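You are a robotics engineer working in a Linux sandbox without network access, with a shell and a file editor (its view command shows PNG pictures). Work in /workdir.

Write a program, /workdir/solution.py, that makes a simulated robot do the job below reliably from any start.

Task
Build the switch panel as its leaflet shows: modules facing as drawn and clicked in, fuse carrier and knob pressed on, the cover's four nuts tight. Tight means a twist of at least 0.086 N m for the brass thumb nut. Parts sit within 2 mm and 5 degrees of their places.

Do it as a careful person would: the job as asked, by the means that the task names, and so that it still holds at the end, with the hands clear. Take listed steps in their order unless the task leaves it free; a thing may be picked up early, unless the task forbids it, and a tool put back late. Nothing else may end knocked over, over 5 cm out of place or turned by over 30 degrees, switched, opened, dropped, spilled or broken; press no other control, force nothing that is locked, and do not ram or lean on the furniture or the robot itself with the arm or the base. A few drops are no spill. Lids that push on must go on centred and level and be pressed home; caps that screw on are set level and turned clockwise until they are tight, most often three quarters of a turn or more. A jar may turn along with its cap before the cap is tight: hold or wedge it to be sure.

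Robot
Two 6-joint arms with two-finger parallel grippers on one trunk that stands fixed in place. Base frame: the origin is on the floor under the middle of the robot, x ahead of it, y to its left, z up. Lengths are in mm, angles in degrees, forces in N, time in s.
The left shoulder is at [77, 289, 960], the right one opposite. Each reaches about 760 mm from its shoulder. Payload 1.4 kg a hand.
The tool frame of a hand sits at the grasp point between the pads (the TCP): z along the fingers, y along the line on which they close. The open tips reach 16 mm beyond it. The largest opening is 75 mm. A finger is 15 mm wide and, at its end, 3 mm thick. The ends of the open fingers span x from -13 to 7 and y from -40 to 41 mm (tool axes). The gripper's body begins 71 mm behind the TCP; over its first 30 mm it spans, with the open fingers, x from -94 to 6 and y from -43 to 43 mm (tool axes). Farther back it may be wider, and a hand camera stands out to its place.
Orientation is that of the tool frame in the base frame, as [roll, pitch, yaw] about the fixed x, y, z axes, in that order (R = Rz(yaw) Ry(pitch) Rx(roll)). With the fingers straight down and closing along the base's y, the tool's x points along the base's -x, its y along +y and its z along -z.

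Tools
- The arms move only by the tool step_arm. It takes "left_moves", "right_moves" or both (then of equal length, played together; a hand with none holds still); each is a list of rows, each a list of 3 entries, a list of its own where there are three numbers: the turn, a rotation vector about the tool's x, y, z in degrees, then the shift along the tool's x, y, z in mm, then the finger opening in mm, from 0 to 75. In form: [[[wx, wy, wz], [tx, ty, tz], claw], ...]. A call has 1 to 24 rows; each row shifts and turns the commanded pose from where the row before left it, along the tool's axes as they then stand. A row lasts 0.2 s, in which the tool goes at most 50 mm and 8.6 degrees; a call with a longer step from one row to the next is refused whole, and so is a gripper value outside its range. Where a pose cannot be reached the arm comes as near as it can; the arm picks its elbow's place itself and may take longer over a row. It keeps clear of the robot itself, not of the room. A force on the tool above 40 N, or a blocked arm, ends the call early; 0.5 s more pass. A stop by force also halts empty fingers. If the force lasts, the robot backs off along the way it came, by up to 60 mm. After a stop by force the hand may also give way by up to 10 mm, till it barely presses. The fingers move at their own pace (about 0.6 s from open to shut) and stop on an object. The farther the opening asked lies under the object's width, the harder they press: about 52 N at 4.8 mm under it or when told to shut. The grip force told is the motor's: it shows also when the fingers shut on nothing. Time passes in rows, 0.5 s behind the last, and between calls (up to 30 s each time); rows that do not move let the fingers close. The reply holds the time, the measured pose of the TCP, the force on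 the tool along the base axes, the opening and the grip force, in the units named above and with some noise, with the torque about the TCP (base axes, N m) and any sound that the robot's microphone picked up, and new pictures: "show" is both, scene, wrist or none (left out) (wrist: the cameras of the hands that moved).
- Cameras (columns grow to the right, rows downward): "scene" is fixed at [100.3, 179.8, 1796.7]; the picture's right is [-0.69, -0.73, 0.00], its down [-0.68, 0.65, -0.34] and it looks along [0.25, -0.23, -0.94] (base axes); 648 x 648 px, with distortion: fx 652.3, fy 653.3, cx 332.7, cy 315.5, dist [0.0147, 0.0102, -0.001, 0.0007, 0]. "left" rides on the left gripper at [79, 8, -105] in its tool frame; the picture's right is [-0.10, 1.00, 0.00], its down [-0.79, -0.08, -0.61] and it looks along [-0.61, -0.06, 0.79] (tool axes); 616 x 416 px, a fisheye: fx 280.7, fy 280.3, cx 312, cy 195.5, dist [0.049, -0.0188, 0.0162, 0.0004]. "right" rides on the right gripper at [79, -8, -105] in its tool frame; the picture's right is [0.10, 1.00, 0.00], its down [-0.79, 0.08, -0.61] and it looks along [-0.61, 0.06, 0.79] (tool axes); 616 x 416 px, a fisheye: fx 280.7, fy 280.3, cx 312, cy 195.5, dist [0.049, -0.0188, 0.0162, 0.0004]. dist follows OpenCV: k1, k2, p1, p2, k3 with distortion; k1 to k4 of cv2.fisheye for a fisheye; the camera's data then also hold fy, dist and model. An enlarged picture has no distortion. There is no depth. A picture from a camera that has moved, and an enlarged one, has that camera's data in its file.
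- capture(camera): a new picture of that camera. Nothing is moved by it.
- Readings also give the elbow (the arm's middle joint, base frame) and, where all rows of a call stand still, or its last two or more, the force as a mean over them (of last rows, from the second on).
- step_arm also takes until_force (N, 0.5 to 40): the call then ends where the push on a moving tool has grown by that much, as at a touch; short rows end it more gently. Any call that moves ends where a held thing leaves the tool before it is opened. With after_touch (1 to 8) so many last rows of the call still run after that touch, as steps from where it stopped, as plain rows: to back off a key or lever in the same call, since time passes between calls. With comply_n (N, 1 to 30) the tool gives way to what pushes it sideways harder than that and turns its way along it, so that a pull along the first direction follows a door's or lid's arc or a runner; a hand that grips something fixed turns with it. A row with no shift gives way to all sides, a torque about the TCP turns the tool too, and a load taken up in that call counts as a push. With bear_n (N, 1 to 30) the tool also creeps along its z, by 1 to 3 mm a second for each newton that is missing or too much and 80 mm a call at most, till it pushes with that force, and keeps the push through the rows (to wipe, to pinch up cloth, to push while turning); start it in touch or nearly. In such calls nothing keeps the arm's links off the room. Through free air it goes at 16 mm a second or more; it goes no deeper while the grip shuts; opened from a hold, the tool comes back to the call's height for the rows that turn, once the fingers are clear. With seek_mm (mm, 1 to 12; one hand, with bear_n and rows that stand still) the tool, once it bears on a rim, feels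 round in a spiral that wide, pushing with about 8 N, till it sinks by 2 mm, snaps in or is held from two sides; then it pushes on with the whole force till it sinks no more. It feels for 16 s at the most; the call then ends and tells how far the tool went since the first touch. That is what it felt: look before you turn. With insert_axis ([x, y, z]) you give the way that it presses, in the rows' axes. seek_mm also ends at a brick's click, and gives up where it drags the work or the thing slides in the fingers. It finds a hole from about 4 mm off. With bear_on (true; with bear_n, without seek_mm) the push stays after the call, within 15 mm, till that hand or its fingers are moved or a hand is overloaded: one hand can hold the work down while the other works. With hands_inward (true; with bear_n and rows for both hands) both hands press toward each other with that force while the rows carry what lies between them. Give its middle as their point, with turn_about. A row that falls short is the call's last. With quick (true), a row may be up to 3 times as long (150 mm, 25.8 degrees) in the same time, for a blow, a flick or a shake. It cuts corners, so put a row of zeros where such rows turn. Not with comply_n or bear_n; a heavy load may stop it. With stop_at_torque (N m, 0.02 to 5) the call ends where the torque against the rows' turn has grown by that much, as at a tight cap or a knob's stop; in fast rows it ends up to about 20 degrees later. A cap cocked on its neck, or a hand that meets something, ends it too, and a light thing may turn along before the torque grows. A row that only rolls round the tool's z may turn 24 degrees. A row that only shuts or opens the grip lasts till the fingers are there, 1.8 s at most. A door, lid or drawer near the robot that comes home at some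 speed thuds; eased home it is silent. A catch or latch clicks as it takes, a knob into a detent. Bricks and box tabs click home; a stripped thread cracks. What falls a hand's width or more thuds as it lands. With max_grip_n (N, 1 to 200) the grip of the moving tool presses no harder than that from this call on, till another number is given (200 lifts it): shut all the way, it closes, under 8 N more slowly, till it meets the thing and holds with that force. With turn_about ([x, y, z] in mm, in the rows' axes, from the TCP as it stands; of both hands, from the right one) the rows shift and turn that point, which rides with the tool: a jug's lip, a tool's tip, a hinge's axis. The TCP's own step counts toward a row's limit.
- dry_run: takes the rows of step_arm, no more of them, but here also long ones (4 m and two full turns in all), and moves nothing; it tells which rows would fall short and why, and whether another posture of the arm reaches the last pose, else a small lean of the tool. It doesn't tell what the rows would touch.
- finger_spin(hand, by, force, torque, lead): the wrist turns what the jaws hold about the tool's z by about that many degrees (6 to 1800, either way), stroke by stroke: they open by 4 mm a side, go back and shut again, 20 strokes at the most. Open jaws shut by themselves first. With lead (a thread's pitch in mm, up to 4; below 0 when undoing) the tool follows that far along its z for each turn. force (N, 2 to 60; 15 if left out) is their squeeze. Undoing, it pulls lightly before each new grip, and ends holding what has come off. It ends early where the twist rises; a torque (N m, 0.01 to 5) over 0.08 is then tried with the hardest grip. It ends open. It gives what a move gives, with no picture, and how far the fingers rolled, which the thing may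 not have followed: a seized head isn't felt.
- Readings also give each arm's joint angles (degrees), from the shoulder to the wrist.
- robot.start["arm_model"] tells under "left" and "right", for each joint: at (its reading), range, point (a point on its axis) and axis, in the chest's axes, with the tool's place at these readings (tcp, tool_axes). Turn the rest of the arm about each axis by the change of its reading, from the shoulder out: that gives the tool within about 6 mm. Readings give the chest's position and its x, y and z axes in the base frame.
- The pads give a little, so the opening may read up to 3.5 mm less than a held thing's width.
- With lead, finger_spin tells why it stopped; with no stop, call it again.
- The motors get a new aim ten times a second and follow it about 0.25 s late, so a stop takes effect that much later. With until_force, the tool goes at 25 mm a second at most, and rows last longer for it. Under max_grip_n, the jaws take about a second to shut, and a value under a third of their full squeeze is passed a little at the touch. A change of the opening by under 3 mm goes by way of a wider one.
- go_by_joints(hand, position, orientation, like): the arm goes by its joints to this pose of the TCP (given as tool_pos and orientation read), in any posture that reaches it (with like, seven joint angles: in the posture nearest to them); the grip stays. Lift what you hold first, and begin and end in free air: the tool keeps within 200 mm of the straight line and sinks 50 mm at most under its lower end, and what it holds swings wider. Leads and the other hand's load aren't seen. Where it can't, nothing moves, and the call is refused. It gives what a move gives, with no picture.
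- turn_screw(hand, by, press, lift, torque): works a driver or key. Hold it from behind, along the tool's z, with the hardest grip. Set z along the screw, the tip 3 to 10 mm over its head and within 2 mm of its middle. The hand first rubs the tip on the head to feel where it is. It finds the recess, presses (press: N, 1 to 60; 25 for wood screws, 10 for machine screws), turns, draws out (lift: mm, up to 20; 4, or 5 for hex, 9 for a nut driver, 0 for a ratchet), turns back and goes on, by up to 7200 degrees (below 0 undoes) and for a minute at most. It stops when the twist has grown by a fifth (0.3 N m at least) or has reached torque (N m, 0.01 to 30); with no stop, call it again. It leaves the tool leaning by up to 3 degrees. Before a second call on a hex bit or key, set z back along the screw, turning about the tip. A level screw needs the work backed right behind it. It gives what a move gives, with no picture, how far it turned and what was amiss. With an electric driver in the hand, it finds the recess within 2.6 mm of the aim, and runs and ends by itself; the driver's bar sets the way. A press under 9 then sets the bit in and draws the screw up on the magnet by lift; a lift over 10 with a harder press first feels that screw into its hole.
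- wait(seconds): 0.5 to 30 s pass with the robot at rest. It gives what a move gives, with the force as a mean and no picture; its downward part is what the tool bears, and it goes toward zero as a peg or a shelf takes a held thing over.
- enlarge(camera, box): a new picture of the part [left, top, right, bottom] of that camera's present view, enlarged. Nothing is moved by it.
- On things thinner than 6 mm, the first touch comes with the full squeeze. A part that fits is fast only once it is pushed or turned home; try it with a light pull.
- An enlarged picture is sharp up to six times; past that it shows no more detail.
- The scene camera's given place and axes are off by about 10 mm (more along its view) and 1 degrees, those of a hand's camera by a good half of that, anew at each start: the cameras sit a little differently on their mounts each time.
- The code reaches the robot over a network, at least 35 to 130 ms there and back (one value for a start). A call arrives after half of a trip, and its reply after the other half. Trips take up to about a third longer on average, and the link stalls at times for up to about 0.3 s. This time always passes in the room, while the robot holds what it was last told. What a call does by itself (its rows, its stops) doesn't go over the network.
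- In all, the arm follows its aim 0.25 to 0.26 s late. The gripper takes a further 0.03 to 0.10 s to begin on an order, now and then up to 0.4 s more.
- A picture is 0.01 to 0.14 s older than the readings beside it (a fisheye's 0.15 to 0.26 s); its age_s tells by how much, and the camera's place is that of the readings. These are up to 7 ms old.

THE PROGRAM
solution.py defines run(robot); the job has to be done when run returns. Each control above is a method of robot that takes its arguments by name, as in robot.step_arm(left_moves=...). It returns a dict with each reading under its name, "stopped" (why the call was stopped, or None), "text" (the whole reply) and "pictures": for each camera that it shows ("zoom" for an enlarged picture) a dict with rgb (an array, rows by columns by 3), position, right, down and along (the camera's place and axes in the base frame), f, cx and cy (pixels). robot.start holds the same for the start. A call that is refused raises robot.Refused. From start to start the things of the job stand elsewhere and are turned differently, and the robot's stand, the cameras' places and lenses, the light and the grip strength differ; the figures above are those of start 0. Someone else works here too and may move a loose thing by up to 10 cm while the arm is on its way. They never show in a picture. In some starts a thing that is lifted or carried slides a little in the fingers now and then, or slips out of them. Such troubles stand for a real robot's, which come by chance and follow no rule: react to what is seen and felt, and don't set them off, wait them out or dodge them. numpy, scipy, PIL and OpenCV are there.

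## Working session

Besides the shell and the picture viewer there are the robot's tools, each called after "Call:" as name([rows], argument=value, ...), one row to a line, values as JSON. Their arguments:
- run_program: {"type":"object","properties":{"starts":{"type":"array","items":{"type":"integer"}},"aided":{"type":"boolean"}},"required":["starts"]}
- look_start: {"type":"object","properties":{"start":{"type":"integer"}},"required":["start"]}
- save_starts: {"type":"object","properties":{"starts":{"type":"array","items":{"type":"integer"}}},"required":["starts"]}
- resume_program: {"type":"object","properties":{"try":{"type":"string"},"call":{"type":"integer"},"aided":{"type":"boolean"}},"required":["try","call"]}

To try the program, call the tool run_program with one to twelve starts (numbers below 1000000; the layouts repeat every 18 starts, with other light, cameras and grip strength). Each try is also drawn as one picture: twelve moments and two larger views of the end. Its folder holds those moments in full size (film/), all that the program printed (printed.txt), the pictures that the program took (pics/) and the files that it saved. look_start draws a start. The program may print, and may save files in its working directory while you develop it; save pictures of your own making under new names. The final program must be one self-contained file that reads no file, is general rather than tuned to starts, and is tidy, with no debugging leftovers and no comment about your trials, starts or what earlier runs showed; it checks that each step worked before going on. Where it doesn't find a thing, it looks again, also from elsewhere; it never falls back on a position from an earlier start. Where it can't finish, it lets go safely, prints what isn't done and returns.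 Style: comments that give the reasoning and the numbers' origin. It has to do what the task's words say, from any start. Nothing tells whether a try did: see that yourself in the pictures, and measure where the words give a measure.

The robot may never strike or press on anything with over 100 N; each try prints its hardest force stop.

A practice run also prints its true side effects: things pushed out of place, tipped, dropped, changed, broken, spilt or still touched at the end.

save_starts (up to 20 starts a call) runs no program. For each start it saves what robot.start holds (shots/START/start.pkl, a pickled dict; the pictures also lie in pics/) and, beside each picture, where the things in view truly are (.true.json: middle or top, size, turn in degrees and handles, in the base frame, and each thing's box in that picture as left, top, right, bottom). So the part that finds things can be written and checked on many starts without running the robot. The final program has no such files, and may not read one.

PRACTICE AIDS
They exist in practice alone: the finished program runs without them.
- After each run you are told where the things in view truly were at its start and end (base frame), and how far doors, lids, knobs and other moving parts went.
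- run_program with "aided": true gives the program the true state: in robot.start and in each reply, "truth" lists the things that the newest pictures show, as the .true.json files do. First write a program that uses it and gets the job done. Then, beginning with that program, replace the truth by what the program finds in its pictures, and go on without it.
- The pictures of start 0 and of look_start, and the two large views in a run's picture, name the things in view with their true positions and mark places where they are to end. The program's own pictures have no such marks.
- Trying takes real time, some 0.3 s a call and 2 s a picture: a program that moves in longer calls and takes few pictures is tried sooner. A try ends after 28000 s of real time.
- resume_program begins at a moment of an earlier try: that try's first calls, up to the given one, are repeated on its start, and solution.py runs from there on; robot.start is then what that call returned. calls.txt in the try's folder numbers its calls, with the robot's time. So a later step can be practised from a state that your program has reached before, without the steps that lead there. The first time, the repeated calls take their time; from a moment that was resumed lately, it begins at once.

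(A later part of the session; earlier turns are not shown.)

```bash
cd /workdir/dev; cat src/a_geom.py src/b_arm.py src/c_vision.py
```

```text
import contextlib
import dataclasses
import functools
import itertools

import cv2
import numpy as np
from scipy.spatial import ConvexHull
from scipy.spatial.transform import Rotation

# ----------------------------------------------------------------------------------------------
# Poses (4 x 4 matrices; mm and degrees throughout)
# ----------------------------------------------------------------------------------------------

DOWN = np.diag([-1.0, 1.0, -1.0])  # the tool's axes with the fingers down, closing along y


def turn(axis, degrees):
    """Rotation about the axis 'x', 'y' or 'z'."""
    c, s = np.cos(np.radians(degrees)), np.sin(np.radians(degrees))
    return np.array({"x": [[1, 0, 0], [0, c, -s], [0, s, c]],
                     "y": [[c, 0, s], [0, 1, 0], [-s, 0, c]],
                     "z": [[c, -s, 0], [s, c, 0], [0, 0, 1]]}[axis])


def rotvec(R):
    return np.degrees(cv2.Rodrigues(np.ascontiguousarray(R[:3, :3]))[0][:, 0])


def from_rotvec(w):
    return cv2.Rodrigues(np.radians(np.asarray(w, float)))[0]


def pose(R=None, p=(0, 0, 0)):
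    T = np.eye(4)
    if R is not None:
        T[:3, :3] = R
    T[:3, 3] = p
    return T


def shift(x=0.0, y=0.0, z=0.0):
    return pose(p=(x, y, z))


def flat(x, y, z, yaw):
    """An upright pose."""
    return pose(turn("z", yaw), (x, y, z))


def inv(T):
    return pose(T[:3, :3].T, -T[:3, :3].T @ T[:3, 3])


def apply(T, points):
    return np.asarray(points, float) @ T[:3, :3].T + T[:3, 3]


def twist(T):
    """A pose as six numbers: shift, then rotation vector."""
    return np.r_[T[:3, 3], rotvec(T)]


def untwist(v):
    return pose(from_rotvec(v[3:]), v[:3])


def yaw_of(T):
    return np.degrees(np.arctan2(T[1, 0] - T[0, 1], T[0, 0] + T[1, 1]))


def tilt_of(T):
    return np.degrees(np.arccos(np.clip(T[2, 2], -1, 1)))


def wrap(angle, period=360.0):
    return (angle + period / 2) % period - period / 2


def unit(v):
    return v / (np.linalg.norm(v, axis=-1, keepdims=True) + 1e-12)
# ----------------------------------------------------------------------------------------------
# The arms
# ----------------------------------------------------------------------------------------------

# Six joints (the readings' third angle is a dummy): shoulder turn, shoulder lift, elbow, wrist
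# pitch, wrist swing, roll. Ranges and link lengths are those of robot.start["arm_model"].
JOINT_LOW = np.array([-148.0, -88, 20, -88, 2, -118])  # the elbow is kept short of straight (14)
JOINT_HIGH = np.array([173.0, 118, 175, 88, 178, 118])
UPPER_ARM, FOREARM, WRIST, HAND = 264.0, np.array([245.0, 0, 60]), 74.0, np.array([-44, 0, -166.3])
# How far a moving joint trails its aim (friction), and how far the link trails the motor (play).
FRICTION = np.array([0.4, 1.2, 0.7, 0.5, 0.6, 0.65])
PLAY = np.array([0.22, 0.0, 0.0, 0.5, 0.3, 0.85])
FULL_GRIP = 200  # as max_grip_n this lifts the limit
STIFFNESS = np.array([80.0, 80, 80, 10, 10, 10])  # N m a radian, from pressing on the table


def turns(axis, degrees):
    """Poses that turn about the axis 0, 1 or 2, for an array of angles."""
    a = np.radians(degrees)
    T = np.zeros(np.shape(a) + (4, 4))
    i, j = (axis + 1) % 3, (axis + 2) % 3
    T[..., axis, axis] = T[..., 3, 3] = 1
    T[..., i, i] = T[..., j, j] = np.cos(a)
    T[..., j, i] = np.sin(a)
    T[..., i, j] = -T[..., j, i]
    return T


def links(sign, q):
    """Poses of elbow, wrist pitch, wrist swing and tool; sign is 1 for the right arm, -1 for the left."""
    q = np.moveaxis(np.asarray(q, float), -1, 0)
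    upper = shift(60, -300 * sign, 960) @ turns(2, sign * q[0]) @ shift(20) @ turns(1, q[1])
    elbow = upper @ shift(z=UPPER_ARM) @ turns(1, q[2] - 90)
    pitch = elbow @ shift(*FOREARM) @ turns(1, q[3] - 90)
    swing = pitch @ shift(z=-WRIST) @ turns(0, -sign * (q[4] - 90))
    return elbow, pitch, swing, swing @ turns(2, -sign * q[5]) @ pose(DOWN, HAND)


def forward(sign, q):
    return links(sign, q)[-1]


def backward(sign, T):
    """Joint angles for tool poses; NaN where the arm is too short."""
    R = T[..., :3, :3] @ DOWN
    wrist = T[..., :3, 3] - R @ HAND - [60, -300 * sign, 960]
    azimuth = np.degrees(np.arctan2(wrist[..., 1], wrist[..., 0]))
    M = turns(2, -azimuth)[..., :3, :3] @ R
    pitch = np.arctan2(M[..., 0, 2], M[..., 2, 2])
    swing = np.degrees(np.arcsin(np.clip(M[..., 1, 2], -1, 1)))
    roll = np.degrees(np.arctan2(M[..., 1, 0], M[..., 1, 1]))
    out = np.hypot(wrist[..., 0], wrist[..., 1]) - 20 + WRIST * np.sin(pitch)
    up = wrist[..., 2] + WRIST * np.cos(pitch)
    lower = np.linalg.norm(FOREARM)
    cos = (out ** 2 + up ** 2 - UPPER_ARM ** 2 - lower ** 2) / (2 * UPPER_ARM * lower)
    bend = np.arccos(np.where(np.abs(cos) < 1, cos, np.nan))
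    lift = np.degrees(np.arctan2(out, up) - np.arctan2(lower * np.sin(bend), UPPER_ARM + lower * np.cos(bend)))
    elbow = np.degrees(bend + np.arctan2(FOREARM[2], FOREARM[0]))
    return np.stack([sign * azimuth, lift, elbow, np.degrees(pitch) - lift - elbow + 180,
                     90 + sign * swing, -sign * roll], -1)


def spare(q):
    """Degrees left to the nearest joint limit (negative beyond it)."""
    return np.nan_to_num(np.minimum(q - JOINT_LOW, JOINT_HIGH - q).min(-1), nan=-99.0)


def jacobian(sign, q):
    """Shift (mm) and turn (degrees) of the tool, in the base's axes, for a degree of each joint."""
    T = forward(sign, q + np.r_[np.zeros((1, 6)), 0.01 * np.eye(6)])
    S = T[1:, :3, :3] @ T[0, :3, :3].T
    return 100 * np.c_[T[1:, :3, 3] - T[0, :3, 3], np.degrees(S[:, [2, 0, 1], [1, 2, 0]])].T


class Trouble(Exception):
    """A step did not work out; the caller may try it again in another way."""


class Arm:
    """Drives one arm in terms of its joint readings.

    The rows of step_arm add up on the commanded pose, so the joint angles of that pose (the aim)
    are kept here. A joint comes to rest short of its aim by its friction; that lag is learnt for
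    both directions and added to the aim.
    """

    def __init__(self, robot, side):
        self.robot, self.side, self.sign = robot, side, 1 if side == "right" else -1
        self.note(robot.start)
        self.lose_step()
        self.claw = min(75.0, self.width)
        self.sense = np.zeros(6)  # at which end of its play each joint stands
        self.forget_lag()

    def forget_lag(self):
        self.lag, self.practised, self.tries = {1: FRICTION.copy(), -1: -FRICTION}, self.q, 0

    def note(self, reply):
        def reading(name):
            return np.array(reply[f"{self.side}_{name}"], float)

        self.reply, self.force, self.moment = reply, reading("wrist_force"), reading("moment")
        self.width, self.squeeze = float(reading("grip_width")), float(reading("grasp_force"))
        # The angles are rounded to 0.1 degrees; the tool's position tells them more finely.
        q = np.delete(reading("joint angles"), 2)
        J = jacobian(self.sign, q)[:3]
        self.q = q + J.T @ np.linalg.solve(J @ J.T + 4 * np.eye(3), reading("tool_pos") - forward(self.sign, q)[:3, 3])

    def lose_step(self):
        """The commanded pose now lies somewhere near where the arm stands."""
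        self.aim, self.goal, self.way, self.in_step = self.q.copy(), self.q.copy(), np.zeros(6), False

    def fall_in_step(self):
        """Make sure of the commanded pose; only go_by_joints sets it outright. For free air."""
        q = np.clip(self.aim, JOINT_LOW - [0, 0, 4, 0, 0, 0], JOINT_HIGH)
        T = forward(self.sign, q)
        with contextlib.suppress(self.robot.Refused):
            self.note(self.robot.go_by_joints(
                hand=self.side, position=T[:3, 3].tolist(), like=np.insert(q, 2, 0).tolist(),
                orientation=Rotation.from_matrix(T[:3, :3]).as_euler("xyz", degrees=True).tolist()))
            self.aim, self.in_step = q, True

    def play(self, aims, pace=1.0, **options):
        """Lead the aim through these joint angles; pace is the share of the longest row allowed."""
        steps, last = [], self.aim
        for aim in np.clip(aims, JOINT_LOW - [0, 0, 4, 0, 0, 0], JOINT_HIGH):
            for count in itertools.count(1):
                between = np.linspace(last, aim, count + 1)
                T = forward(self.sign, between)
                rows = np.array([twist(inv(a) @ b) for a, b in zip(T, T[1:])])
                if (np.linalg.norm(rows.reshape(-1, 2, 3), axis=2) < pace * np.array([48, 8.3])).all():
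                    break
            steps += zip(between[1:], rows)
            last = aim
        for first in range(0, len(steps), 24):
            part = steps[first:first + 24]
            rows = [[row[3:].tolist(), row[:3].tolist(), self.claw] for _, row in part]
            self.note(self.robot.step_arm(**{self.side + "_moves": rows}, **options, **({"quick": True} if pace > 1 else {})))
            self.aim = part[-1][0]
            if self.reply["stopped"]:
                self.lose_step()
                raise Trouble(f"the {self.side} arm was stopped: {self.reply['stopped']}")

    def lead(self):
        return np.where(self.way > 0, self.lag[1], self.lag[-1]) * np.abs(self.way)

    def follow(self, path, pace=1.0, **options):
        """Go through these joint readings, each joint aimed ahead by its lag."""
        if np.isnan(path).any():
            raise Trouble(f"a path is out of the {self.side} arm's reach")
        aims = []
        for q in path:
            step = q - self.goal
            way = np.where(np.abs(step) > 0.06, np.sign(step), self.way)
            if (way != self.way).any():  # take up the friction first, so that all joints start together
                self.way = way
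                aims.append(self.goal + self.lead())
            self.goal, self.sense = q, np.clip(self.sense + step / (PLAY + 0.1), -1, 1)
            aims.append(q + self.lead())
        self.play(aims + aims[-1:] * (2 if pace > 1 else 0), pace, **options)  # a quick move takes longer to settle
        # The robot does not follow toward its own body or past its reach, and forgets that part of the way.
        if (np.abs(self.q - self.goal) > FRICTION + 2.5).any():
            log("OUT OF STEP", self.q - self.goal, self.reply["text"][:300])  #DEV
            self.lose_step()
            raise Trouble(f"the {self.side} arm fell short")

    def learn(self):
        """After a free move: what the joints fell short by is added to their lag.

        They stick and slip by some 0.2 degrees, so the more tries at one place, the less each counts.
        """
        self.tries = 1 + self.tries * (np.abs(self.goal - self.practised).max() < 5)
        self.practised = self.goal.copy()
        share = max(0.3, 1 / (0.35 + self.tries))
        lag = np.clip((self.lead() + share * (self.goal - self.q)) * self.way, -0.6, 2 * FRICTION + 1)
        for way in (1, -1):
            self.lag[way] = np.where(self.way == way, way * lag, self.lag[way])

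    def push(self, force, rows=3):
        """Bear on what the tool touches with this force (N, base axes), by aiming the joints past it."""
        torque = jacobian(self.sign, self.q)[:3].T @ force * np.degrees(1e-3)
        self.way = np.where(np.abs(torque) > 0.1, np.sign(torque), self.way)
        with contextlib.suppress(Trouble):  # a joint that stays far behind its aim counts as blocked
            self.play(np.linspace(self.aim, self.goal + self.lead() + np.degrees(torque / STIFFNESS), rows + 1)[1:])

    def set_claw(self, opening, grip=FULL_GRIP):
        if abs(opening - self.claw) > 0.5 or opening == 0:
            self.claw = float(np.clip(opening, 0, 75))
            self.play([self.aim] * 2, max_grip_n=grip)
# ----------------------------------------------------------------------------------------------
# Pictures, and fitting a model's edges to them
# ----------------------------------------------------------------------------------------------

class Picture:
    """A picture with its lens. Points are given in the camera's axes (right, down, along)."""

    def __init__(self, data):
        self.rgb = np.asarray(data["rgb"])[..., :3]
        self.f = np.array([data["f"], data.get("fy", data["f"])], float)
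        self.c = np.array([data["cx"], data["cy"]], float)
        self.dist = data["dist"] if data.get("model") == "fisheye" else None
        self.told = pose(Rotation.from_matrix(np.array([data["right"], data["down"], data["along"]]).T).as_matrix(),
                         data["position"])
        self.smooth = cv2.GaussianBlur(self.rgb.astype(np.float32), (0, 0), 0.8)

    def project(self, X):
        X = np.asarray(X, float)
        if self.dist is None:
            return X[..., :2] / np.maximum(X[..., 2:], 1e-3) * self.f + self.c
        r = np.hypot(X[..., 0], X[..., 1])[..., None] + 1e-9
        a = np.arctan2(r, X[..., 2:])
        k, a2 = self.dist, a * a
        return X[..., :2] / r * a * (1 + a2 * (k[0] + a2 * (k[1] + a2 * (k[2] + a2 * k[3])))) * self.f + self.c

    def inside(self, uv, margin=3):
        h, w = self.rgb.shape[:2]
        ok = (uv[..., 0] > margin) & (uv[..., 0] < w - 1 - margin) & (uv[..., 1] > margin) & (uv[..., 1] < h - 1 - margin)
        if self.dist is not None:  # the fisheye's corners are black
            ok &= np.linalg.norm(uv - self.c, axis=-1) < 1.08 * self.f[0]
        return ok

    def sample(self, uv):
        """Colours at a 2-D array of pixel positions."""
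        uv = uv.astype(np.float32)
        return cv2.remap(self.smooth, uv[..., 0], uv[..., 1], cv2.INTER_LINEAR, borderMode=cv2.BORDER_REPLICATE)


def hidden(points, eye, planes, margin=0.0):
    """Which points lie behind a convex solid (rows n, d with n.x + d < 0 inside) seen from eye."""
    a = planes[:, :3] @ eye + planes[:, 3] - margin
    b = (points - eye) @ planes[:, :3].T
    t = -a / np.where(np.abs(b) < 1e-9, 1e-9, b)
    enter = np.where(b < 0, t, 0).max(axis=1)
    leave = np.where(b >= 0, t, 1).min(axis=1)
    return enter < np.minimum(leave, 1)


def moved_solid(T, planes, margin=0.0):
    """A convex solid put at pose T and grown by a margin."""
    n = planes[:, :3] @ T[:3, :3].T
    return np.c_[n, planes[:, 3] - n @ T[:3, 3] - margin]


def thinned(items, most):
    return items[np.linspace(0, len(items) - 1, min(len(items), most)).astype(int)]


def visible_edges(model, T, picture, screens=(), most=450):
    """The model's edge samples in view at pose T (in the camera's axes).

    Gives points, tangents and outward directions in the model's axes, the colour step that is
    expected across each, and which are details. Screens are solids (camera's axes) in the way.
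    """
    e = model.edges
    eye = inv(T)[:3, 3]
    view = unit(eye - e["point"])
    a, b = (e["n1"] * view).sum(1), (e["n2"] * view).sum(1)
    rim = (np.maximum(a, b) > 0.05) & (np.minimum(a, b) <= 0.0)
    crease = (np.minimum(a, b) > 0.12) & e["crease"]
    out = unit(np.cross(e["tangent"], view))
    out *= np.sign((out * e["out"]).sum(1))[:, None]
    # A rounded edge shows its outline one radius off the axis of the rounding.
    point = e["point"] + out * e["radius"][:, None]
    keep = np.flatnonzero(rim | crease)
    X = apply(T, point[keep])
    keep = thinned(keep[(X[:, 2] > 20) & picture.inside(picture.project(X))], 3 * most)
    for k, planes in enumerate(model.solids):
        keep = keep[(e["solid"][keep] == k) | ~hidden(point[keep], eye, planes, -0.2)]
    for planes in screens:
        keep = keep[~hidden(apply(T, point[keep]), np.zeros(3), planes)]
    keep = thinned(keep, most)
    step = np.where(rim[:, None], e["rim_step"], e["crease_step"])
    return point[keep], e["tangent"][keep], out[keep], step[keep], e["detail"][keep]


def edge_normals(picture, T, point, tangent, out):
    """Pixel positions, outward unit normals in the picture, and pixels per mm."""
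    X = apply(T, point)
    uv = picture.project(X)
    along = unit(picture.project(X + 0.1 * tangent @ T[:3, :3].T) - uv)
    normal = np.c_[-along[:, 1], along[:, 0]]
    across = ((picture.project(X + 0.1 * out @ T[:3, :3].T) - uv) * normal).sum(1) / 0.1
    return uv, normal * np.sign(across)[:, None], np.abs(across)


def edge_responses(picture, uv, normal, step, span):
    """How much the picture looks like the expected edge at each pixel offset along the normal."""
    offsets = np.arange(-span - 1, span + 2)
    along = np.c_[normal[:, 1], -normal[:, 0]]
    line = uv[:, None] + offsets[None, :, None] * normal[:, None]
    profile = sum(picture.sample(line + k * along[:, None]) for k in (-1.5, 0, 1.5)) / 3
    # Relative to the local brightness, so that light and shade count alike.
    slope = (profile[:, :-2] - profile[:, 2:]) / (profile[:, 1:-1].mean(2, keepdims=True) + 25)
    signed = (slope * step[:, None]).sum(2)
    return np.where(step.any(1)[:, None], np.maximum(signed, 0), np.linalg.norm(slope, axis=2))


def edge_peaks(response, count=3, least=0.045):
    """Sub-pixel offsets and strengths of each row's strongest peaks."""
    a, b, c = response[:, :-2], response[:, 1:-1], response[:, 2:]
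    height = np.where((b >= a) & (b > c) & (b > least), b, 0)
    best = np.argsort(-height, axis=1)[:, :count]
    a, b, c, height = (np.take_along_axis(m, best, 1) for m in (a, b, c, height))
    offset = best + 1 - response.shape[1] // 2 + np.clip(0.5 * (a - c) / np.minimum(a - 2 * b + c, -1e-6), -0.5, 0.5)
    return offset, np.where(height > 0.3 * height[:, :1], height, 0)


def pixel_jacobian(picture, T, point, normal):
    """Change of each point's offset along its normal with a twist of the model about its origin."""
    X = apply(T, point)
    uv = picture.project(X)
    g = np.stack([((picture.project(X + 0.05 * T[:3, k]) - uv) * normal).sum(1) / 0.05 for k in range(3)], 1)
    return np.c_[g, np.radians(np.cross(point, g))]


class Fit:
    """A model's pose T in the camera's axes, with the share and number of edge samples found.

    details is the share found of the marks that tell kinds and turns apart. info and gradient are
    the normal equations that the picture alone gives at T.
    """

    def __init__(self, T, share=0.0, count=0, details=0.0, info=None, gradient=None):
        self.T, self.share, self.count, self.details, self.info, self.gradient = T, share, count, details, info, gradient


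def fit_edges(model, T, picture, spread, screens=(), spans=(4.0, 2.0, 1.0, 0.6), prior=None):
    """Refine the pose T of a model by pulling its edges onto the picture's.

    spread: how far (6 numbers or a covariance, in the model's axes) it may lie from the prior pose.
    spans: how far (mm) to either side the edges are sought in each round.
    """
    spread = np.asarray(spread, float)
    pull = np.linalg.inv(spread) if spread.ndim == 2 else np.diag(spread ** -2.0)
    prior = T if prior is None else prior
    for span_mm in spans:
        point, tangent, out, step, detail = visible_edges(model, T, picture, screens)
        if len(point) < 12:
            return Fit(T)
        uv, normal, scale = edge_normals(picture, T, point, tangent, out)
        span = int(max(3, span_mm * np.median(scale)))
        offset, strength = edge_peaks(edge_responses(picture, uv, normal, step, span + 1))
        J = pixel_jacobian(picture, T, point, normal)
        # Neighbouring samples share their errors, so the picture counts as 40 samples at the most.
        worth = min(1.0, 40.0 / len(point))
        for width in np.geomspace(max(span / 2, 1.0), max(span / 6, 0.6), 4):
            miss = offset - ((picture.project(apply(T, point)) - uv) * normal).sum(1)[:, None]
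            liking = np.sqrt(np.minimum(strength, 0.5) / 0.5) / (1 + (miss / width) ** 2) ** 2
            pick = liking.argmax(1)[:, None]
            miss, weight = np.take_along_axis(miss, pick, 1)[:, 0], np.take_along_axis(liking, pick, 1)[:, 0]
            w = weight * worth / max(0.5, width / 2) ** 2
            info, gradient = J.T @ (J * w[:, None]), J.T @ (w * miss)
            change = np.linalg.solve(info + pull, gradient + pull @ twist(inv(T) @ prior))
            T = T @ untwist(change)
    found = (weight > 0) & (np.abs(miss) < np.maximum(1.3, 0.3 * scale))
    return Fit(T, found.mean(), found.sum(), found[detail].sum() / (detail.sum() + 1), info, gradient - info @ change)


def scan(model, poses, picture, axes, reach, screens=(), keep=2):
    """Slide each of the poses along two axes (camera's axes) by up to reach; the best few places."""
    grid = np.stack(np.meshgrid(*[np.linspace(-reach, reach, 21)] * 2), -1).reshape(-1, 2)
    found, slopes = [], None
    for T in poses:
        point, tangent, out, step, _ = visible_edges(model, T, picture, screens, 120)
        if len(point) < 12:
            continue
        uv, normal, scale = edge_normals(picture, T, point, tangent, out)
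        if slopes is None:  # blurred so that no edge falls between the grid's places
            blur = max(0.8, 0.06 * reach * np.median(scale))
            smooth = cv2.GaussianBlur(picture.rgb.astype(np.float32), (0, 0), blur)
            level = (smooth.mean(2, keepdims=True) + 25) * 8 / (2.5 * blur)
            slopes = [cv2.Sobel(smooth, -1, *order) / level for order in ((1, 0), (0, 1))]
        moves = np.array([picture.project(apply(T, point) + axis) - uv for axis in axes])
        where = (uv + np.einsum("ga,apc->gpc", grid, moves)).astype(np.float32)
        dx, dy = (cv2.remap(slope, where, None, cv2.INTER_LINEAR) for slope in slopes)
        nx, ny = normal.T[:, :, None].astype(np.float32)
        across, along = dx * nx + dy * ny, np.linalg.norm(dx * ny - dy * nx, axis=2)
        strength = np.where(step.any(1), -(across * step).sum(2), np.linalg.norm(across, axis=2))
        score = (np.maximum(strength - along, 0) / (np.abs(strength) + 0.15)).sum(1) / (len(point) + 10)
        for _ in range(keep):
            best = score.argmax()
            found.append((score[best], shift(*grid[best] @ axes) @ T))
            score[np.linalg.norm(grid - grid[best], axis=1) < reach / 3] = -1
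    return sorted(found, key=lambda entry: -entry[0])[:keep]
```

```bash
cd /workdir/dev; cat src/d_models.py src/e_scene.py
```

```text
# ----------------------------------------------------------------------------------------------
# Shapes of the things (measured in enlarged pictures). A thing's origin is the middle of its
# underside; x runs to the right and y upward in the leaflet's drawing.
# ----------------------------------------------------------------------------------------------

# How the colour (red, green, blue) inside an edge differs from that outside.
BRIGHT, ANY = unit(np.ones(3)), np.zeros(3)
DARK = -BRIGHT
RED, WARM, BLUER = unit(np.array([[0.0, -1, -1], [1, 0, -1], [-0.4, 0, 1]]))
UP = np.array([0.0, 0, 1])


def rectangle(width, length, x=0.0, y=0.0):
    return np.array([[-width, -length], [width, -length], [width, length], [-width, length]]) / 2 + [x, y]


def circle(diameter, x=0.0, y=0.0, corners=24):
    a = np.arange(corners) * 2 * np.pi / corners
    return np.c_[np.cos(a), np.sin(a)] * diameter / 2 + [x, y]


def at(outline, z):
    return np.c_[outline, np.zeros(len(outline)) + z]


def hull(points):
    return np.unique(ConvexHull(points).equations.round(6), axis=0)


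class Model:
    """Edge samples for fitting, and the convex solids that hide what lies behind them."""

    VECTORS = ("tangent", "n1", "n2", "out")

    def __init__(self, spacing=1.5):
        self.spacing, self.edges, self.solids, self.corners, self.detail = spacing, {}, [], [], False

    @property
    def radius(self):
        return np.linalg.norm(self.edges["point"], axis=1).max()

    @property
    def height(self):
        return max(corners[:, 2].max() for corners in self.corners)

    def extend(self, edges):
        self.edges = {name: np.concatenate([self.edges[name], column]) if self.edges else column
                      for name, column in edges.items()}

    def line(self, a, b, n1, n2, out, rim_step, crease_step=None, radius=0.0, solid=-1):
        """An edge between faces with the normals n1 and n2. It shows as a rim where only one of
        them is in view, and (given a crease_step) as a crease where both are."""
        count = max(1, round(np.linalg.norm(b - a) / self.spacing))
        edge = dict(tangent=unit(b - a), n1=n1, n2=n2, out=out, rim_step=rim_step, crease=crease_step is not None,
                    crease_step=ANY if crease_step is None else crease_step, radius=radius, solid=solid, detail=self.detail)
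        self.extend({"point": a + np.outer((np.arange(count) + 0.5) / count, b - a),
                     **{name: np.array([value] * count) for name, value in edge.items()}})

    def mark(self, ring, step):
        """A patch of another colour on a face."""
        n = unit(np.cross(ring[1] - ring[0], ring[2] - ring[1]))
        for a, b in zip(ring, np.roll(ring, -1, 0)):
            self.line(a, b, n, n, np.cross(b - a, n), step, step)

    def solid(self, corners):
        self.solids.append(hull(corners))
        self.corners.append(corners)
        return len(self.solids) - 1

    def block(self, outline, low, high, step, radius=0.0, bottom=True, sides=True, foot=None):
        """An upright prism whose edges are rounded by radius (the lower ones by foot, if given)."""
        lo, hi, foot = at(outline, low), at(outline, high), radius if foot is None else foot
        solid = self.solid(np.r_[lo, hi])
        up = unit(np.cross(hi[1] - hi[0], hi[2] - hi[1]))
        side = unit(np.cross(np.roll(lo, -1, 0) - lo, UP))
        before = np.roll(side, 1, 0)
        inward = -(side + before) / (1 + (side * before).sum(1))[:, None]
        sole, lo, hi = lo + (inward + UP) * foot, lo + (inward + UP) * radius, hi + (inward - UP) * radius
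        for i, j in zip(range(len(lo)), np.roll(range(len(lo)), -1)):
            self.line(hi[i], hi[j], up, side[i], up + side[i], step, None, radius, solid)
            if bottom:
                self.line(sole[i], sole[j], -UP, side[i], side[i] - UP, step, None, foot, solid)
            if sides:
                self.line(lo[i], hi[i], side[i], before[i], side[i] + before[i], step, None, radius, solid)

    def hole(self, outline, low, high, step, low_step=None, solid=0):
        """An opening through a solid; its lower rim counts only with a low_step."""
        hi = at(outline, high)
        for a, b in zip(hi, np.roll(hi, -1, 0)):
            wall = unit(np.cross(UP, b - a))
            self.line(a, b, UP, wall, UP + wall, step, solid=solid)
            if low_step is not None:
                drop = UP * (high - low)
                self.line(a - drop, b - drop, -UP, wall, wall - UP, low_step, solid=solid)

    def add(self, other, T):
        """Make another model, put at pose T, a part of this one."""
        edges = {name: column @ T[:3, :3].T if name in self.VECTORS else column for name, column in other.edges.items()}
        edges["point"] = apply(T, edges["point"])
        edges["solid"] = np.where(edges["solid"] < 0, -1, edges["solid"] + len(self.solids))
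        self.extend(edges)
        self.solids += [moved_solid(T, planes) for planes in other.solids]
        self.corners += [apply(T, corners) for corners in other.corners]


TABLE = 740.0  # height of the table's top
DECK = 49.0  # height of the base's deck
ROW, PITCH = 37.0, 22.5  # the two rows of slots lie this far off the middle; width of one place
STUDS = [(119.0 * a, 66.0 * b) for a, b in ((-1, -1), (1, 1), (1, -1), (-1, 1))]  # crosswise
STUD_HEIGHT, COVER_THICKNESS, COVER_REST, COVER_BAR = 12.0, 4.0, 12.0, 26.8
BODY, FLANGE = 20.0, 30.0  # a module's body ends, and its flange on top of it, at these heights
NARROW, WIDE, LENGTH = 21.7, 44.2, 45.0  # a flange's size

# The leaflet's steps 2 to 6: which module goes where on the deck.
LEAFLET = ([(kind, (place - 3.5) * PITCH, ROW) for place, kind in enumerate(["fuse base", "lamp"] + ["rocker"] * 4)]
           + [("dimmer", 3 * PITCH, ROW)]
           + [(kind, (2 * place - 3) * PITCH, -ROW) for place, kind in enumerate(["usb"] + ["socket"] * 3)])
WIDTH = {"fuse base": NARROW, "lamp": NARROW, "rocker": NARROW, "dimmer": WIDE, "usb": WIDE, "socket": WIDE}

GREY = ("usb", "fuse base")  # the other modules are white
# The turn after which a thing is the same again; 0 for the round ones.
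SYMMETRY = {"rocker": 360, "dimmer": 360, "usb": 360, "socket": 360, "base": 360, "knob": 0, "nut": 0,
            "fuse base": 180, "lamp": 180, "carrier": 180, "cover": 180}


def base_model():
    model = Model(4.0)
    model.block(rectangle(270, 165), DECK - 4, DECK, ANY, bottom=False, sides=False)
    for kind, x, y in LEAFLET:
        model.hole(rectangle(WIDTH[kind] - 2.4, 38.8, x, y), DECK - 4, DECK, BLUER, -WARM)
    model.solid(np.r_[at(rectangle(268, 163), 0), at(rectangle(268, 163), DECK - 4.5)])
    model.spacing = 0.8
    for x, y in STUDS:
        model.block(circle(5, x, y, 12), DECK, DECK + STUD_HEIGHT, BRIGHT, bottom=False)
    return model


def cover_model():
    model = Model(2.5)
    model.block(rectangle(277.5, 173), 0, COVER_THICKNESS, WARM, sides=False)
    for y in (-ROW, ROW):
        model.hole(rectangle(181.5, 2 * ROW - COVER_BAR, 0, y), 0, COVER_THICKNESS, WARM, WARM)
    # The windows leave five bars to hide things; the plate as a whole does not.
    model.solids, model.corners = [], []
    model.edges["solid"][:] = -1
    for bar in [rectangle(48, 173, x, 0) for x in (-114.7, 114.7)] + [rectangle(182, 25.8, 0, y) for y in (-73.6, 0, 73.6)]:
        model.solid(np.r_[at(bar, 0.5), at(bar, COVER_THICKNESS - 0.5)])
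    return model


@functools.cache
def part_model(kind):
    model = Model()
    if kind == "carrier":
        model.block(rectangle(9.2, 22.4), 1.8, 10, ANY)  # the plug, above its chamfer
    elif kind == "knob":
        model.block(circle(24.1), 0, 15.2, DARK, 2.4, foot=0.5)
    elif kind == "nut":
        model.block(circle(12), 0, 4, WARM)
    else:
        model.block(rectangle(WIDTH[kind], LENGTH), BODY, FLANGE, ANY if kind in GREY else BRIGHT, 0.2 if kind == "fuse base" else 1.1)
        model.block(rectangle(WIDTH[kind] - 3.2, 38), 1.5, BODY, DARK, bottom=False)
    model.detail = True
    if kind == "carrier":
        model.block(rectangle(16, 32), 9.5, 22, -WARM, 1.1)
    elif kind == "knob":
        model.mark(at(circle(16.1), 15.3), BRIGHT)
    elif kind == "nut":
        model.block(circle(19), 4, 14, WARM, 0.5)
        model.hole(circle(5.5, corners=12), 0, 14, ANY, solid=1)
    elif kind == "fuse base":
        model.mark(at(rectangle(9.8, 22.2), FLANGE), DARK)
    elif kind == "lamp":
        model.block(rectangle(14.5, 27.1), FLANGE - 2, FLANGE + 3, RED, 0.8, bottom=False, sides=False)
    elif kind == "rocker":
        key, mark = rectangle(17, 36), rectangle(12, 5, 0, -13)
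        model.solid(np.r_[at(key, FLANGE), at(key, 33.2 - key[:, 1] / 9.5)])
        model.mark(at(mark, 33.5 - mark[:, 1] / 9.5), RED)
    elif kind == "dimmer":
        model.solid(np.r_[at(circle(6, corners=8), FLANGE), at(circle(6, corners=8), FLANGE + 10)])
        for angle in np.radians([-120, -72, -24, 24, 72, 120]):
            model.mark(at(circle(2.1, 17.5 * np.sin(angle), 17.5 * np.cos(angle), 8), FLANGE), DARK)
    elif kind == "usb":
        model.mark(at(circle(3.4, 15.1, 16.2, 12), FLANGE), BRIGHT)
        for y in (4.2, -10.9):
            model.mark(at(rectangle(16.3, 8.3, 0, y), FLANGE), BRIGHT)
    elif kind == "socket":
        for diameter, x, y in ((8.2, 0, 10.5), (6, -9.5, -9.5), (6, 9.5, -9.5)):
            model.mark(at(circle(diameter, x, y, 14), FLANGE), DARK)
    return model


# The outline of one finger as its camera sees it (tool axes; y from the pad outward): up the
# slanting back edge, round the tip, and down the outside of the straight front.
FINGER_OUTLINE = np.array([[-43.3, 1.55, -26.8], [-8.1, -0.3, 13.85], [3.9, 0.15, 17.0], [5.45, 2.0, 16.2],
                           [5.15, 3.1, 15.0], [5.4, 7.6, -11.1], [5.7, 17.15, -34.6]])
# A finger's body in slices along the tool's z: (z, x of its back edge, thickness).
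FINGER_SLICES = ((16.3, -5.0, 3.0), (-11.0, -33.0, 7.7), (-35.0, -58.0, 17.3), (-58.0, -75.0, 25.0))
FINGER_FRONT, FINGER_TIP = 5.7, 16.3


def hand_models(opening):
    """The fingers' outline, and the solids of the fingers and the gripper's body."""
    outline, body = Model(), Model()
    front = np.array([1.0, 0, 0])
    for side in (-1, 1):
        mirror, apart = np.array([1, side, 1]), np.array([0, opening / 2, 0])
        points = (FINGER_OUTLINE + apart) * mirror
            outline.line(a, b, front, front, np.cross(b - a, [0.6, 0, -0.8]), ANY, ANY)
        slices = [(np.array([[x, y, z] for x in (back, FINGER_FRONT) for y in (-0.3, thickness)]) + apart) * mirror
                  for z, back, thickness in FINGER_SLICES]
        for a, b in zip(slices, slices[1:]):
            body.solid(np.r_[a, b])
    body.solid(np.r_[at(rectangle(108, 170, -42), -101), at(rectangle(108, 170, -42), -55)])
    return outline, body
# ----------------------------------------------------------------------------------------------
# What is where: one Kalman filter for the arms' reading errors and the poses of all things
# ----------------------------------------------------------------------------------------------

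def carry(T):
    """Turns a small twist in some axes into the same motion in the axes that lie at T in them."""
    R, (x, y, z) = T[:3, :3].T, np.radians(T[:3, 3])
    return np.block([[R, R @ [[0, z, -y], [-z, 0, x], [y, -x, 0]]], [np.zeros((3, 3)), R]])


class Hand(Arm):
    """An arm with a model of how its true pose differs from its readings."""

    # For each joint: a fixed offset, a part that changes with the posture, the play, and the sag
    # under the hand's weight. Then the shoulder's place and the camera's seat on the hand.
    OFFSET, WANDER, SLACK, SAG, STAND, SEAT = (slice(a, b) for a, b in itertools.pairwise((0, 6, 12, 18, 24, 27, 33)))
    SPREAD = np.r_[1.5, 1.5, 1.5, 3.5, 2.5, 2.5, 0.2, 0.2, 0.2, 0.45, 0.35, 0.4, 0.4 * PLAY, 0, 0.7, 0.7, 1.5, 1.5, 0,
                   10, 10, 8, 4, 4, 7, 0.6, 0.6, 0.6]

    def __init__(self, robot, side, first):
        super().__init__(robot, side)
        self.states = np.arange(first, first + len(self.SPREAD))
        self.errors = np.zeros(len(self.SPREAD))
        self.errors[self.SLACK] = PLAY
        self.lens = Picture(robot.start["pictures"][side])
        self.mount = inv(forward(self.sign, self.q)) @ self.lens.told
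        self.seen_at = self.q.copy()
        # The gripper's body, which fills this patch of every picture, is a neutral grey.
        self.grey = np.median(self.lens.rgb[330:400, 230:400].reshape(-1, 3), axis=0) + 4.0

    def bump(self, change):
        self.errors = self.errors + change

    def factors(self, q, sense):
        """What the four kinds of joint error are multiplied by at these readings."""
        weight = forward(self.sign, q + np.r_[np.zeros((1, 6)), 0.01 * np.eye(6)])[:, 2] @ [-44, 0, -120, 1]
        lever = (weight[0] - weight[1:]) / np.radians(0.01) / 300
        # The hand's weight takes up the play of a joint that it turns; else the link trails the motor.
        return np.array([np.ones(6), np.full(6, self.nearness(q)), np.clip(lever / 0.04 - sense, -1, 1), lever])

    def nearness(self, q):
        return np.exp(-np.linalg.norm(q - self.seen_at) / 40)

    def joint_error(self, q, sense):
        return (self.factors(q, sense) * self.errors[:24].reshape(4, 6)).sum(0)

    @property
    def T(self):
        """The tool's true pose."""
        return shift(*self.errors[self.STAND]) @ forward(self.sign, self.q + self.joint_error(self.q, self.sense))

    @property
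    def eye(self):
        """The camera's true pose in the tool's axes."""
        return self.mount @ untwist(self.errors[self.SEAT])

    def rough_reading(self, T):
        """The joint readings for true tool poses (any array of them), to within a degree."""
        return backward(self.sign, shift(*-self.errors[self.STAND]) @ T) - self.errors[self.OFFSET]

    def rough_links(self, q):
        return [shift(*self.errors[self.STAND]) @ T for T in links(self.sign, q + self.errors[self.OFFSET])]

    def reading(self, T, sense=0):
        q = self.rough_reading(T)
        if spare(q) < -1:
            raise Trouble(f"a pose is out of the {self.side} arm's reach")
        return q + self.errors[self.OFFSET] - self.joint_error(q, sense)

    def lower(self, T, within, lever=0.0, rise=16.0):
        """Come down onto the pose T from above, each joint slowly and from a known side.

        Friction and play then act alike each time, so what one approach misses by, the next makes
        good. Joints that a descent hardly turns are given a run-up. It is near enough when no point
        up to lever from the tool is off by more than within.
        """
        run = self.reading(T) - self.reading(shift(z=rise) @ T)
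        J = jacobian(self.sign, self.reading(T))
        way = np.where(run < 0, -1.0, 1.0)
        way[[0, 4, 5]] = 1, -np.sign(J[:3, 0] @ J[:3, 4]), 1  # so that the run-ups partly cancel
        run = way * np.maximum(np.abs(run), 2 * PLAY + 0.9)
        run[1] -= max(0.0, rise + J[2] @ run) / J[2, 1]
        goal = self.reading(T, way)
        for _ in range(3):
            self.follow([goal - left * run for left in (1, 1, 0.7, 0.42, 0.22, 0.09, 0.02, 0, 0)])
            if globals().get("VERBOSE"): log("  lower", (self.q - goal) * way, "lead", self.lead() * way, "run", run)  #DEV
            self.learn()
            if np.linalg.norm(J @ (self.q - goal) * [1, 1, 0.4, 0, 0, np.radians(lever)]) < within:
                break

    def slide(self, way, step=4.0):
        """Move straight by this vector (base axes) from where the last move was to end."""
        T = shift(*self.errors[self.STAND]) @ forward(self.sign, self.goal + self.errors[self.OFFSET])
        shares = np.linspace(0, 1, 2 + int(np.linalg.norm(way) / step))[1:]
        self.follow([self.rough_reading(shift(*share * np.array(way)) @ T) for share in shares])

    @property
    def short(self):
        """How far (base axes) the tool stands from where the last move was to end."""
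        return forward(self.sign, self.q)[:3, 3] - forward(self.sign, self.goal)[:3, 3]


class Thing:
    """Something with a pose T on its parent: a hand, another thing, or (None) the room."""

    def __init__(self, kind, states):
        self.kind, self.looks, self.states = kind, kind, states
        self.model = base_model() if kind == "base" else cover_model() if kind == "cover" else part_model(kind)
        self.local, self.parent, self.known = np.eye(4), None, False
        self.origin = self.seat = None  # where it was picked up; the seat on the base that it is in
        self.turned = 0.0  # how far a nut has been screwed on

    def bump(self, change):
        self.local = self.local @ untwist(change)

    @property
    def T(self):
        return self.local if self.parent is None else self.parent.T @ self.local


class Scene:
    # What a picture cannot tell however sharp it is: the models are only so exact.
    FLOOR = np.diag([0.1, 0.1, 0.25, 0.25, 0.25, 0.1]) ** 2

    def __init__(self, robot):
        size = len(Hand.SPREAD)
        self.hands = [Hand(robot, "right", 0), Hand(robot, "left", size)]
        kinds = ["base", "cover"] + [kind for kind, _, _ in LEAFLET] + ["knob", "carrier"] + ["nut"] * len(STUDS)
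        self.things = [Thing(kind, 2 * size + 6 * k + np.arange(6)) for k, kind in enumerate(kinds)]
        self.base, self.cover = self.things[:2]
        self.P = np.diag(np.r_[Hand.SPREAD, Hand.SPREAD, np.zeros(6 * len(kinds))] ** 2)

    @property
    def known(self):
        return [thing for thing in self.things if thing.known]

    def held(self, hand):
        return next((thing for thing in self.known if thing.parent is hand), None)

    def put(self, thing, T, parent, spread):
        """Start afresh with a thing at pose T in the room."""
        thing.parent, thing.local, thing.known = parent, T if parent is None else inv(parent.T) @ T, True
        self.P[thing.states], self.P[:, thing.states] = 0, 0
        self.loosen(thing, spread)

    def lose(self, thing):
        """A thing has to be sought again; where it was last stays noted."""
        thing.local, thing.parent, thing.known, thing.seat, thing.turned = thing.T, None, False, None, 0.0

    def fix(self, thing, seat):
        """A thing that sits in its seat is a part of the base from now on."""
        self.base.model.add(thing.model, seat)
        self.things.remove(thing)
        self.fixed = getattr(self, "fixed", []) + [(thing.kind, seat)]  #DEV

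    def loosen(self, thing, spread):
        """The thing may have moved by this much (sideways, up, tilt, turn)."""
        R = np.kron(np.eye(2), thing.T[:3, :3])
        self.P[np.ix_(thing.states, thing.states)] += R.T @ np.diag(np.array(spread)[[0, 0, 1, 2, 2, 3]] ** 2.0) @ R

    def arrive(self, hand):
        """Before a picture: the part of the error that changes with the posture is partly forgotten."""
        moved = np.abs(hand.q - hand.seen_at).max() > 0.15
        kept, states = hand.nearness(hand.q) * (0.9 if moved else 0.99), hand.states[Hand.WANDER]
        hand.errors[Hand.WANDER] *= kept
        self.P[states] *= kept
        self.P[:, states] *= kept
        self.P[states, states] += (1 - kept ** 2) * Hand.SPREAD[Hand.WANDER] ** 2
        hand.seen_at = hand.q.copy()

    def expect(self, hand, thing):
        """The thing's pose in the hand's camera (None: the hand's own), and its change with each state."""
        H, local = np.zeros((6, len(self.P))), np.eye(4)
        while isinstance(thing, Thing):
            H[:, thing.states] = carry(local)
            local, thing = thing.local @ local, thing.parent or "room"
        if thing == "room":
            tool, factors = hand.T, hand.factors(hand.q, hand.sense)
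            J = np.kron(np.eye(2), tool[:3, :3].T) @ jacobian(hand.sign, hand.q + hand.joint_error(hand.q, hand.sense))
            H[:, hand.states[Hand.STAND]] = -carry(local)[:, :3]
            local = inv(tool) @ local
            H[:, hand.states[:24]] = -np.tile(carry(local) @ J, 4) * factors.ravel()
        T = inv(hand.eye) @ local
        H[:, hand.states[Hand.SEAT]] = -carry(T)
        return T, H

    def doubt(self, H):
        return H @ self.P @ H.T + self.FLOOR

    def absorb(self, hand, thing, fit, limit=30.0):
        """Take in a fit, unless it is too far (chi squared over limit) from what was expected."""
        total = np.zeros(len(self.P))
        for round_ in range(3):
            T, H = self.expect(hand, thing)
            S = self.doubt(H)
            gain = np.linalg.inv(fit.info @ S + np.eye(6))
            pull = gain @ (fit.info @ (twist(inv(T) @ fit.T) + H @ total) + fit.gradient)
            fit.chi = getattr(fit, "chi", pull @ S @ pull)  #DEV
            if round_ == 0 and pull @ S @ pull > limit:
                return False
            change = self.P @ H.T @ pull - total
            total += change
            for owner in self.hands + self.things:
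                owner.bump(change[owner.states])
        PH = self.P @ H.T
        self.P = self.P - PH @ gain @ fit.info @ PH.T
        self.P = (self.P + self.P.T) / 2
        return True


class View:
    """A picture from a hand's camera, with what is known of the scene."""

    def __init__(self, scene, hand, data):
        self.scene, self.hand, self.picture = scene, hand, Picture(data)
        self.fingers, self.body = hand_models(hand.width)
        scene.arrive(hand)

    @property
    def camera(self):
        return self.hand.T @ self.hand.eye

    def screens(self, but=None, near=None):
        """The solids that may hide a thing or a place, in the camera's axes, a little larger than life."""
        solids = [moved_solid(inv(self.hand.eye), planes, 1.2) for planes in self.body.solids]
        seen_from = inv(self.camera)
        near, size = (near, 35) if but is None else (but.T[:3, 3], but.model.radius)
        for thing in self.scene.known:
            if thing is not but and np.linalg.norm(thing.T[:3, 3] - near) < thing.model.radius + size + 60:
                # What a thing rests on, or what rests on it, hides it only with its true size.
                margin = -0.5 if but is not None and (but.parent is thing or thing.parent is but) else 0.8
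                solids += [moved_solid(seen_from @ thing.T, planes, margin) for planes in thing.model.solids]
        return solids

    def in_sight(self, points):
        """Which of these points lie in the picture, not behind the hand, and not at too flat a slant."""
        X = apply(inv(self.camera), points)
        free = self.picture.inside(self.picture.project(X), 8) & (unit(self.camera[:3, 3] - points)[:, 2] > 0.3)
        for planes in self.body.solids:
            free &= ~hidden(X, np.zeros(3), moved_solid(inv(self.hand.eye), planes, 2.0))
        return free

    def shows(self, thing):
        """The share of a thing that is in sight."""
        return self.in_sight(apply(thing.T, thing.model.edges["point"][::5])).mean()

    def clear_at(self, point):
        """Whether a part at this point would show whole, and steeply enough to read its marks."""
        return self.in_sight(at(circle(74, *point[:2], 10), point[2] + 5)).all() and unit(self.camera[:3, 3] - point)[2] > 0.6

    def fit(self, thing, guess=None):
        """Fit a thing (None: the fingers), searching as far as its place is in doubt, or round a guess."""
        model, screens = (self.fingers, ()) if thing is None else (thing.model, self.screens(thing))
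        prior, H = self.scene.expect(self.hand, thing)
        S = self.scene.doubt(H)
        T, spread = (prior, 2.5 * np.sqrt(np.diag(S))) if guess is None else (inv(self.camera) @ guess, np.repeat([20, 6], 3))
        reach, swing = spread[:3].max(), np.radians(spread[3:].max()) * min(model.radius, 100)
        starts = [T]
        if reach + swing > 6:
            # The fingers are slid across the view at several depths. Other things are slid in the
            # directions that explain a shift across the view best: mostly over the table.
            if thing is None:
                axes, poses = np.eye(3)[:2], [shift(*unit(T[:3, 3]) * depth) @ T for depth in np.linspace(-reach, reach, 7)]
            else:
                across, doubt = np.linalg.svd(T[None, :3, 3])[2][1:], T[:3, :3] @ S[:3, :3] @ T[:3, :3].T
                axes = np.linalg.solve(across @ doubt @ across.T, across @ doubt) if guess is None else self.camera[:2, :3]
                count = 1 + 2 * int(min(swing / max(1.5, reach / 7), 8))
                poses = [T @ pose(from_rotvec(thing.T[2, :3] * angle))
                         for angle in (np.arange(count) - count // 2) * 2 * spread[3:].max() / count]
            starts = [found for _, found in scan(model, poses, self.picture, axes, max(reach, 6), screens, 3)] or starts
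        far = np.clip((reach + swing) / (1 if starts[0] is T else 4), 2, 8)
        fits = [fit_edges(model, start, self.picture, 4 * S, screens, np.geomspace(far, 0.6, 3 + int(far / 3)), prior) for start in starts]
        return max(fits, key=lambda fit: fit.share)

    def track(self, thing, least=0.55):
        """Refine a thing's pose, and with it the arm's; tells whether it was found."""
        fit = self.fit(thing)
        before = self.scene.expect(self.hand, thing)[0]  #DEV
        found = fit.share > least and fit.count >= 20 and self.scene.absorb(self.hand, thing, fit)
        track_log(self, thing, fit, before, found)  #DEV
        return found
```

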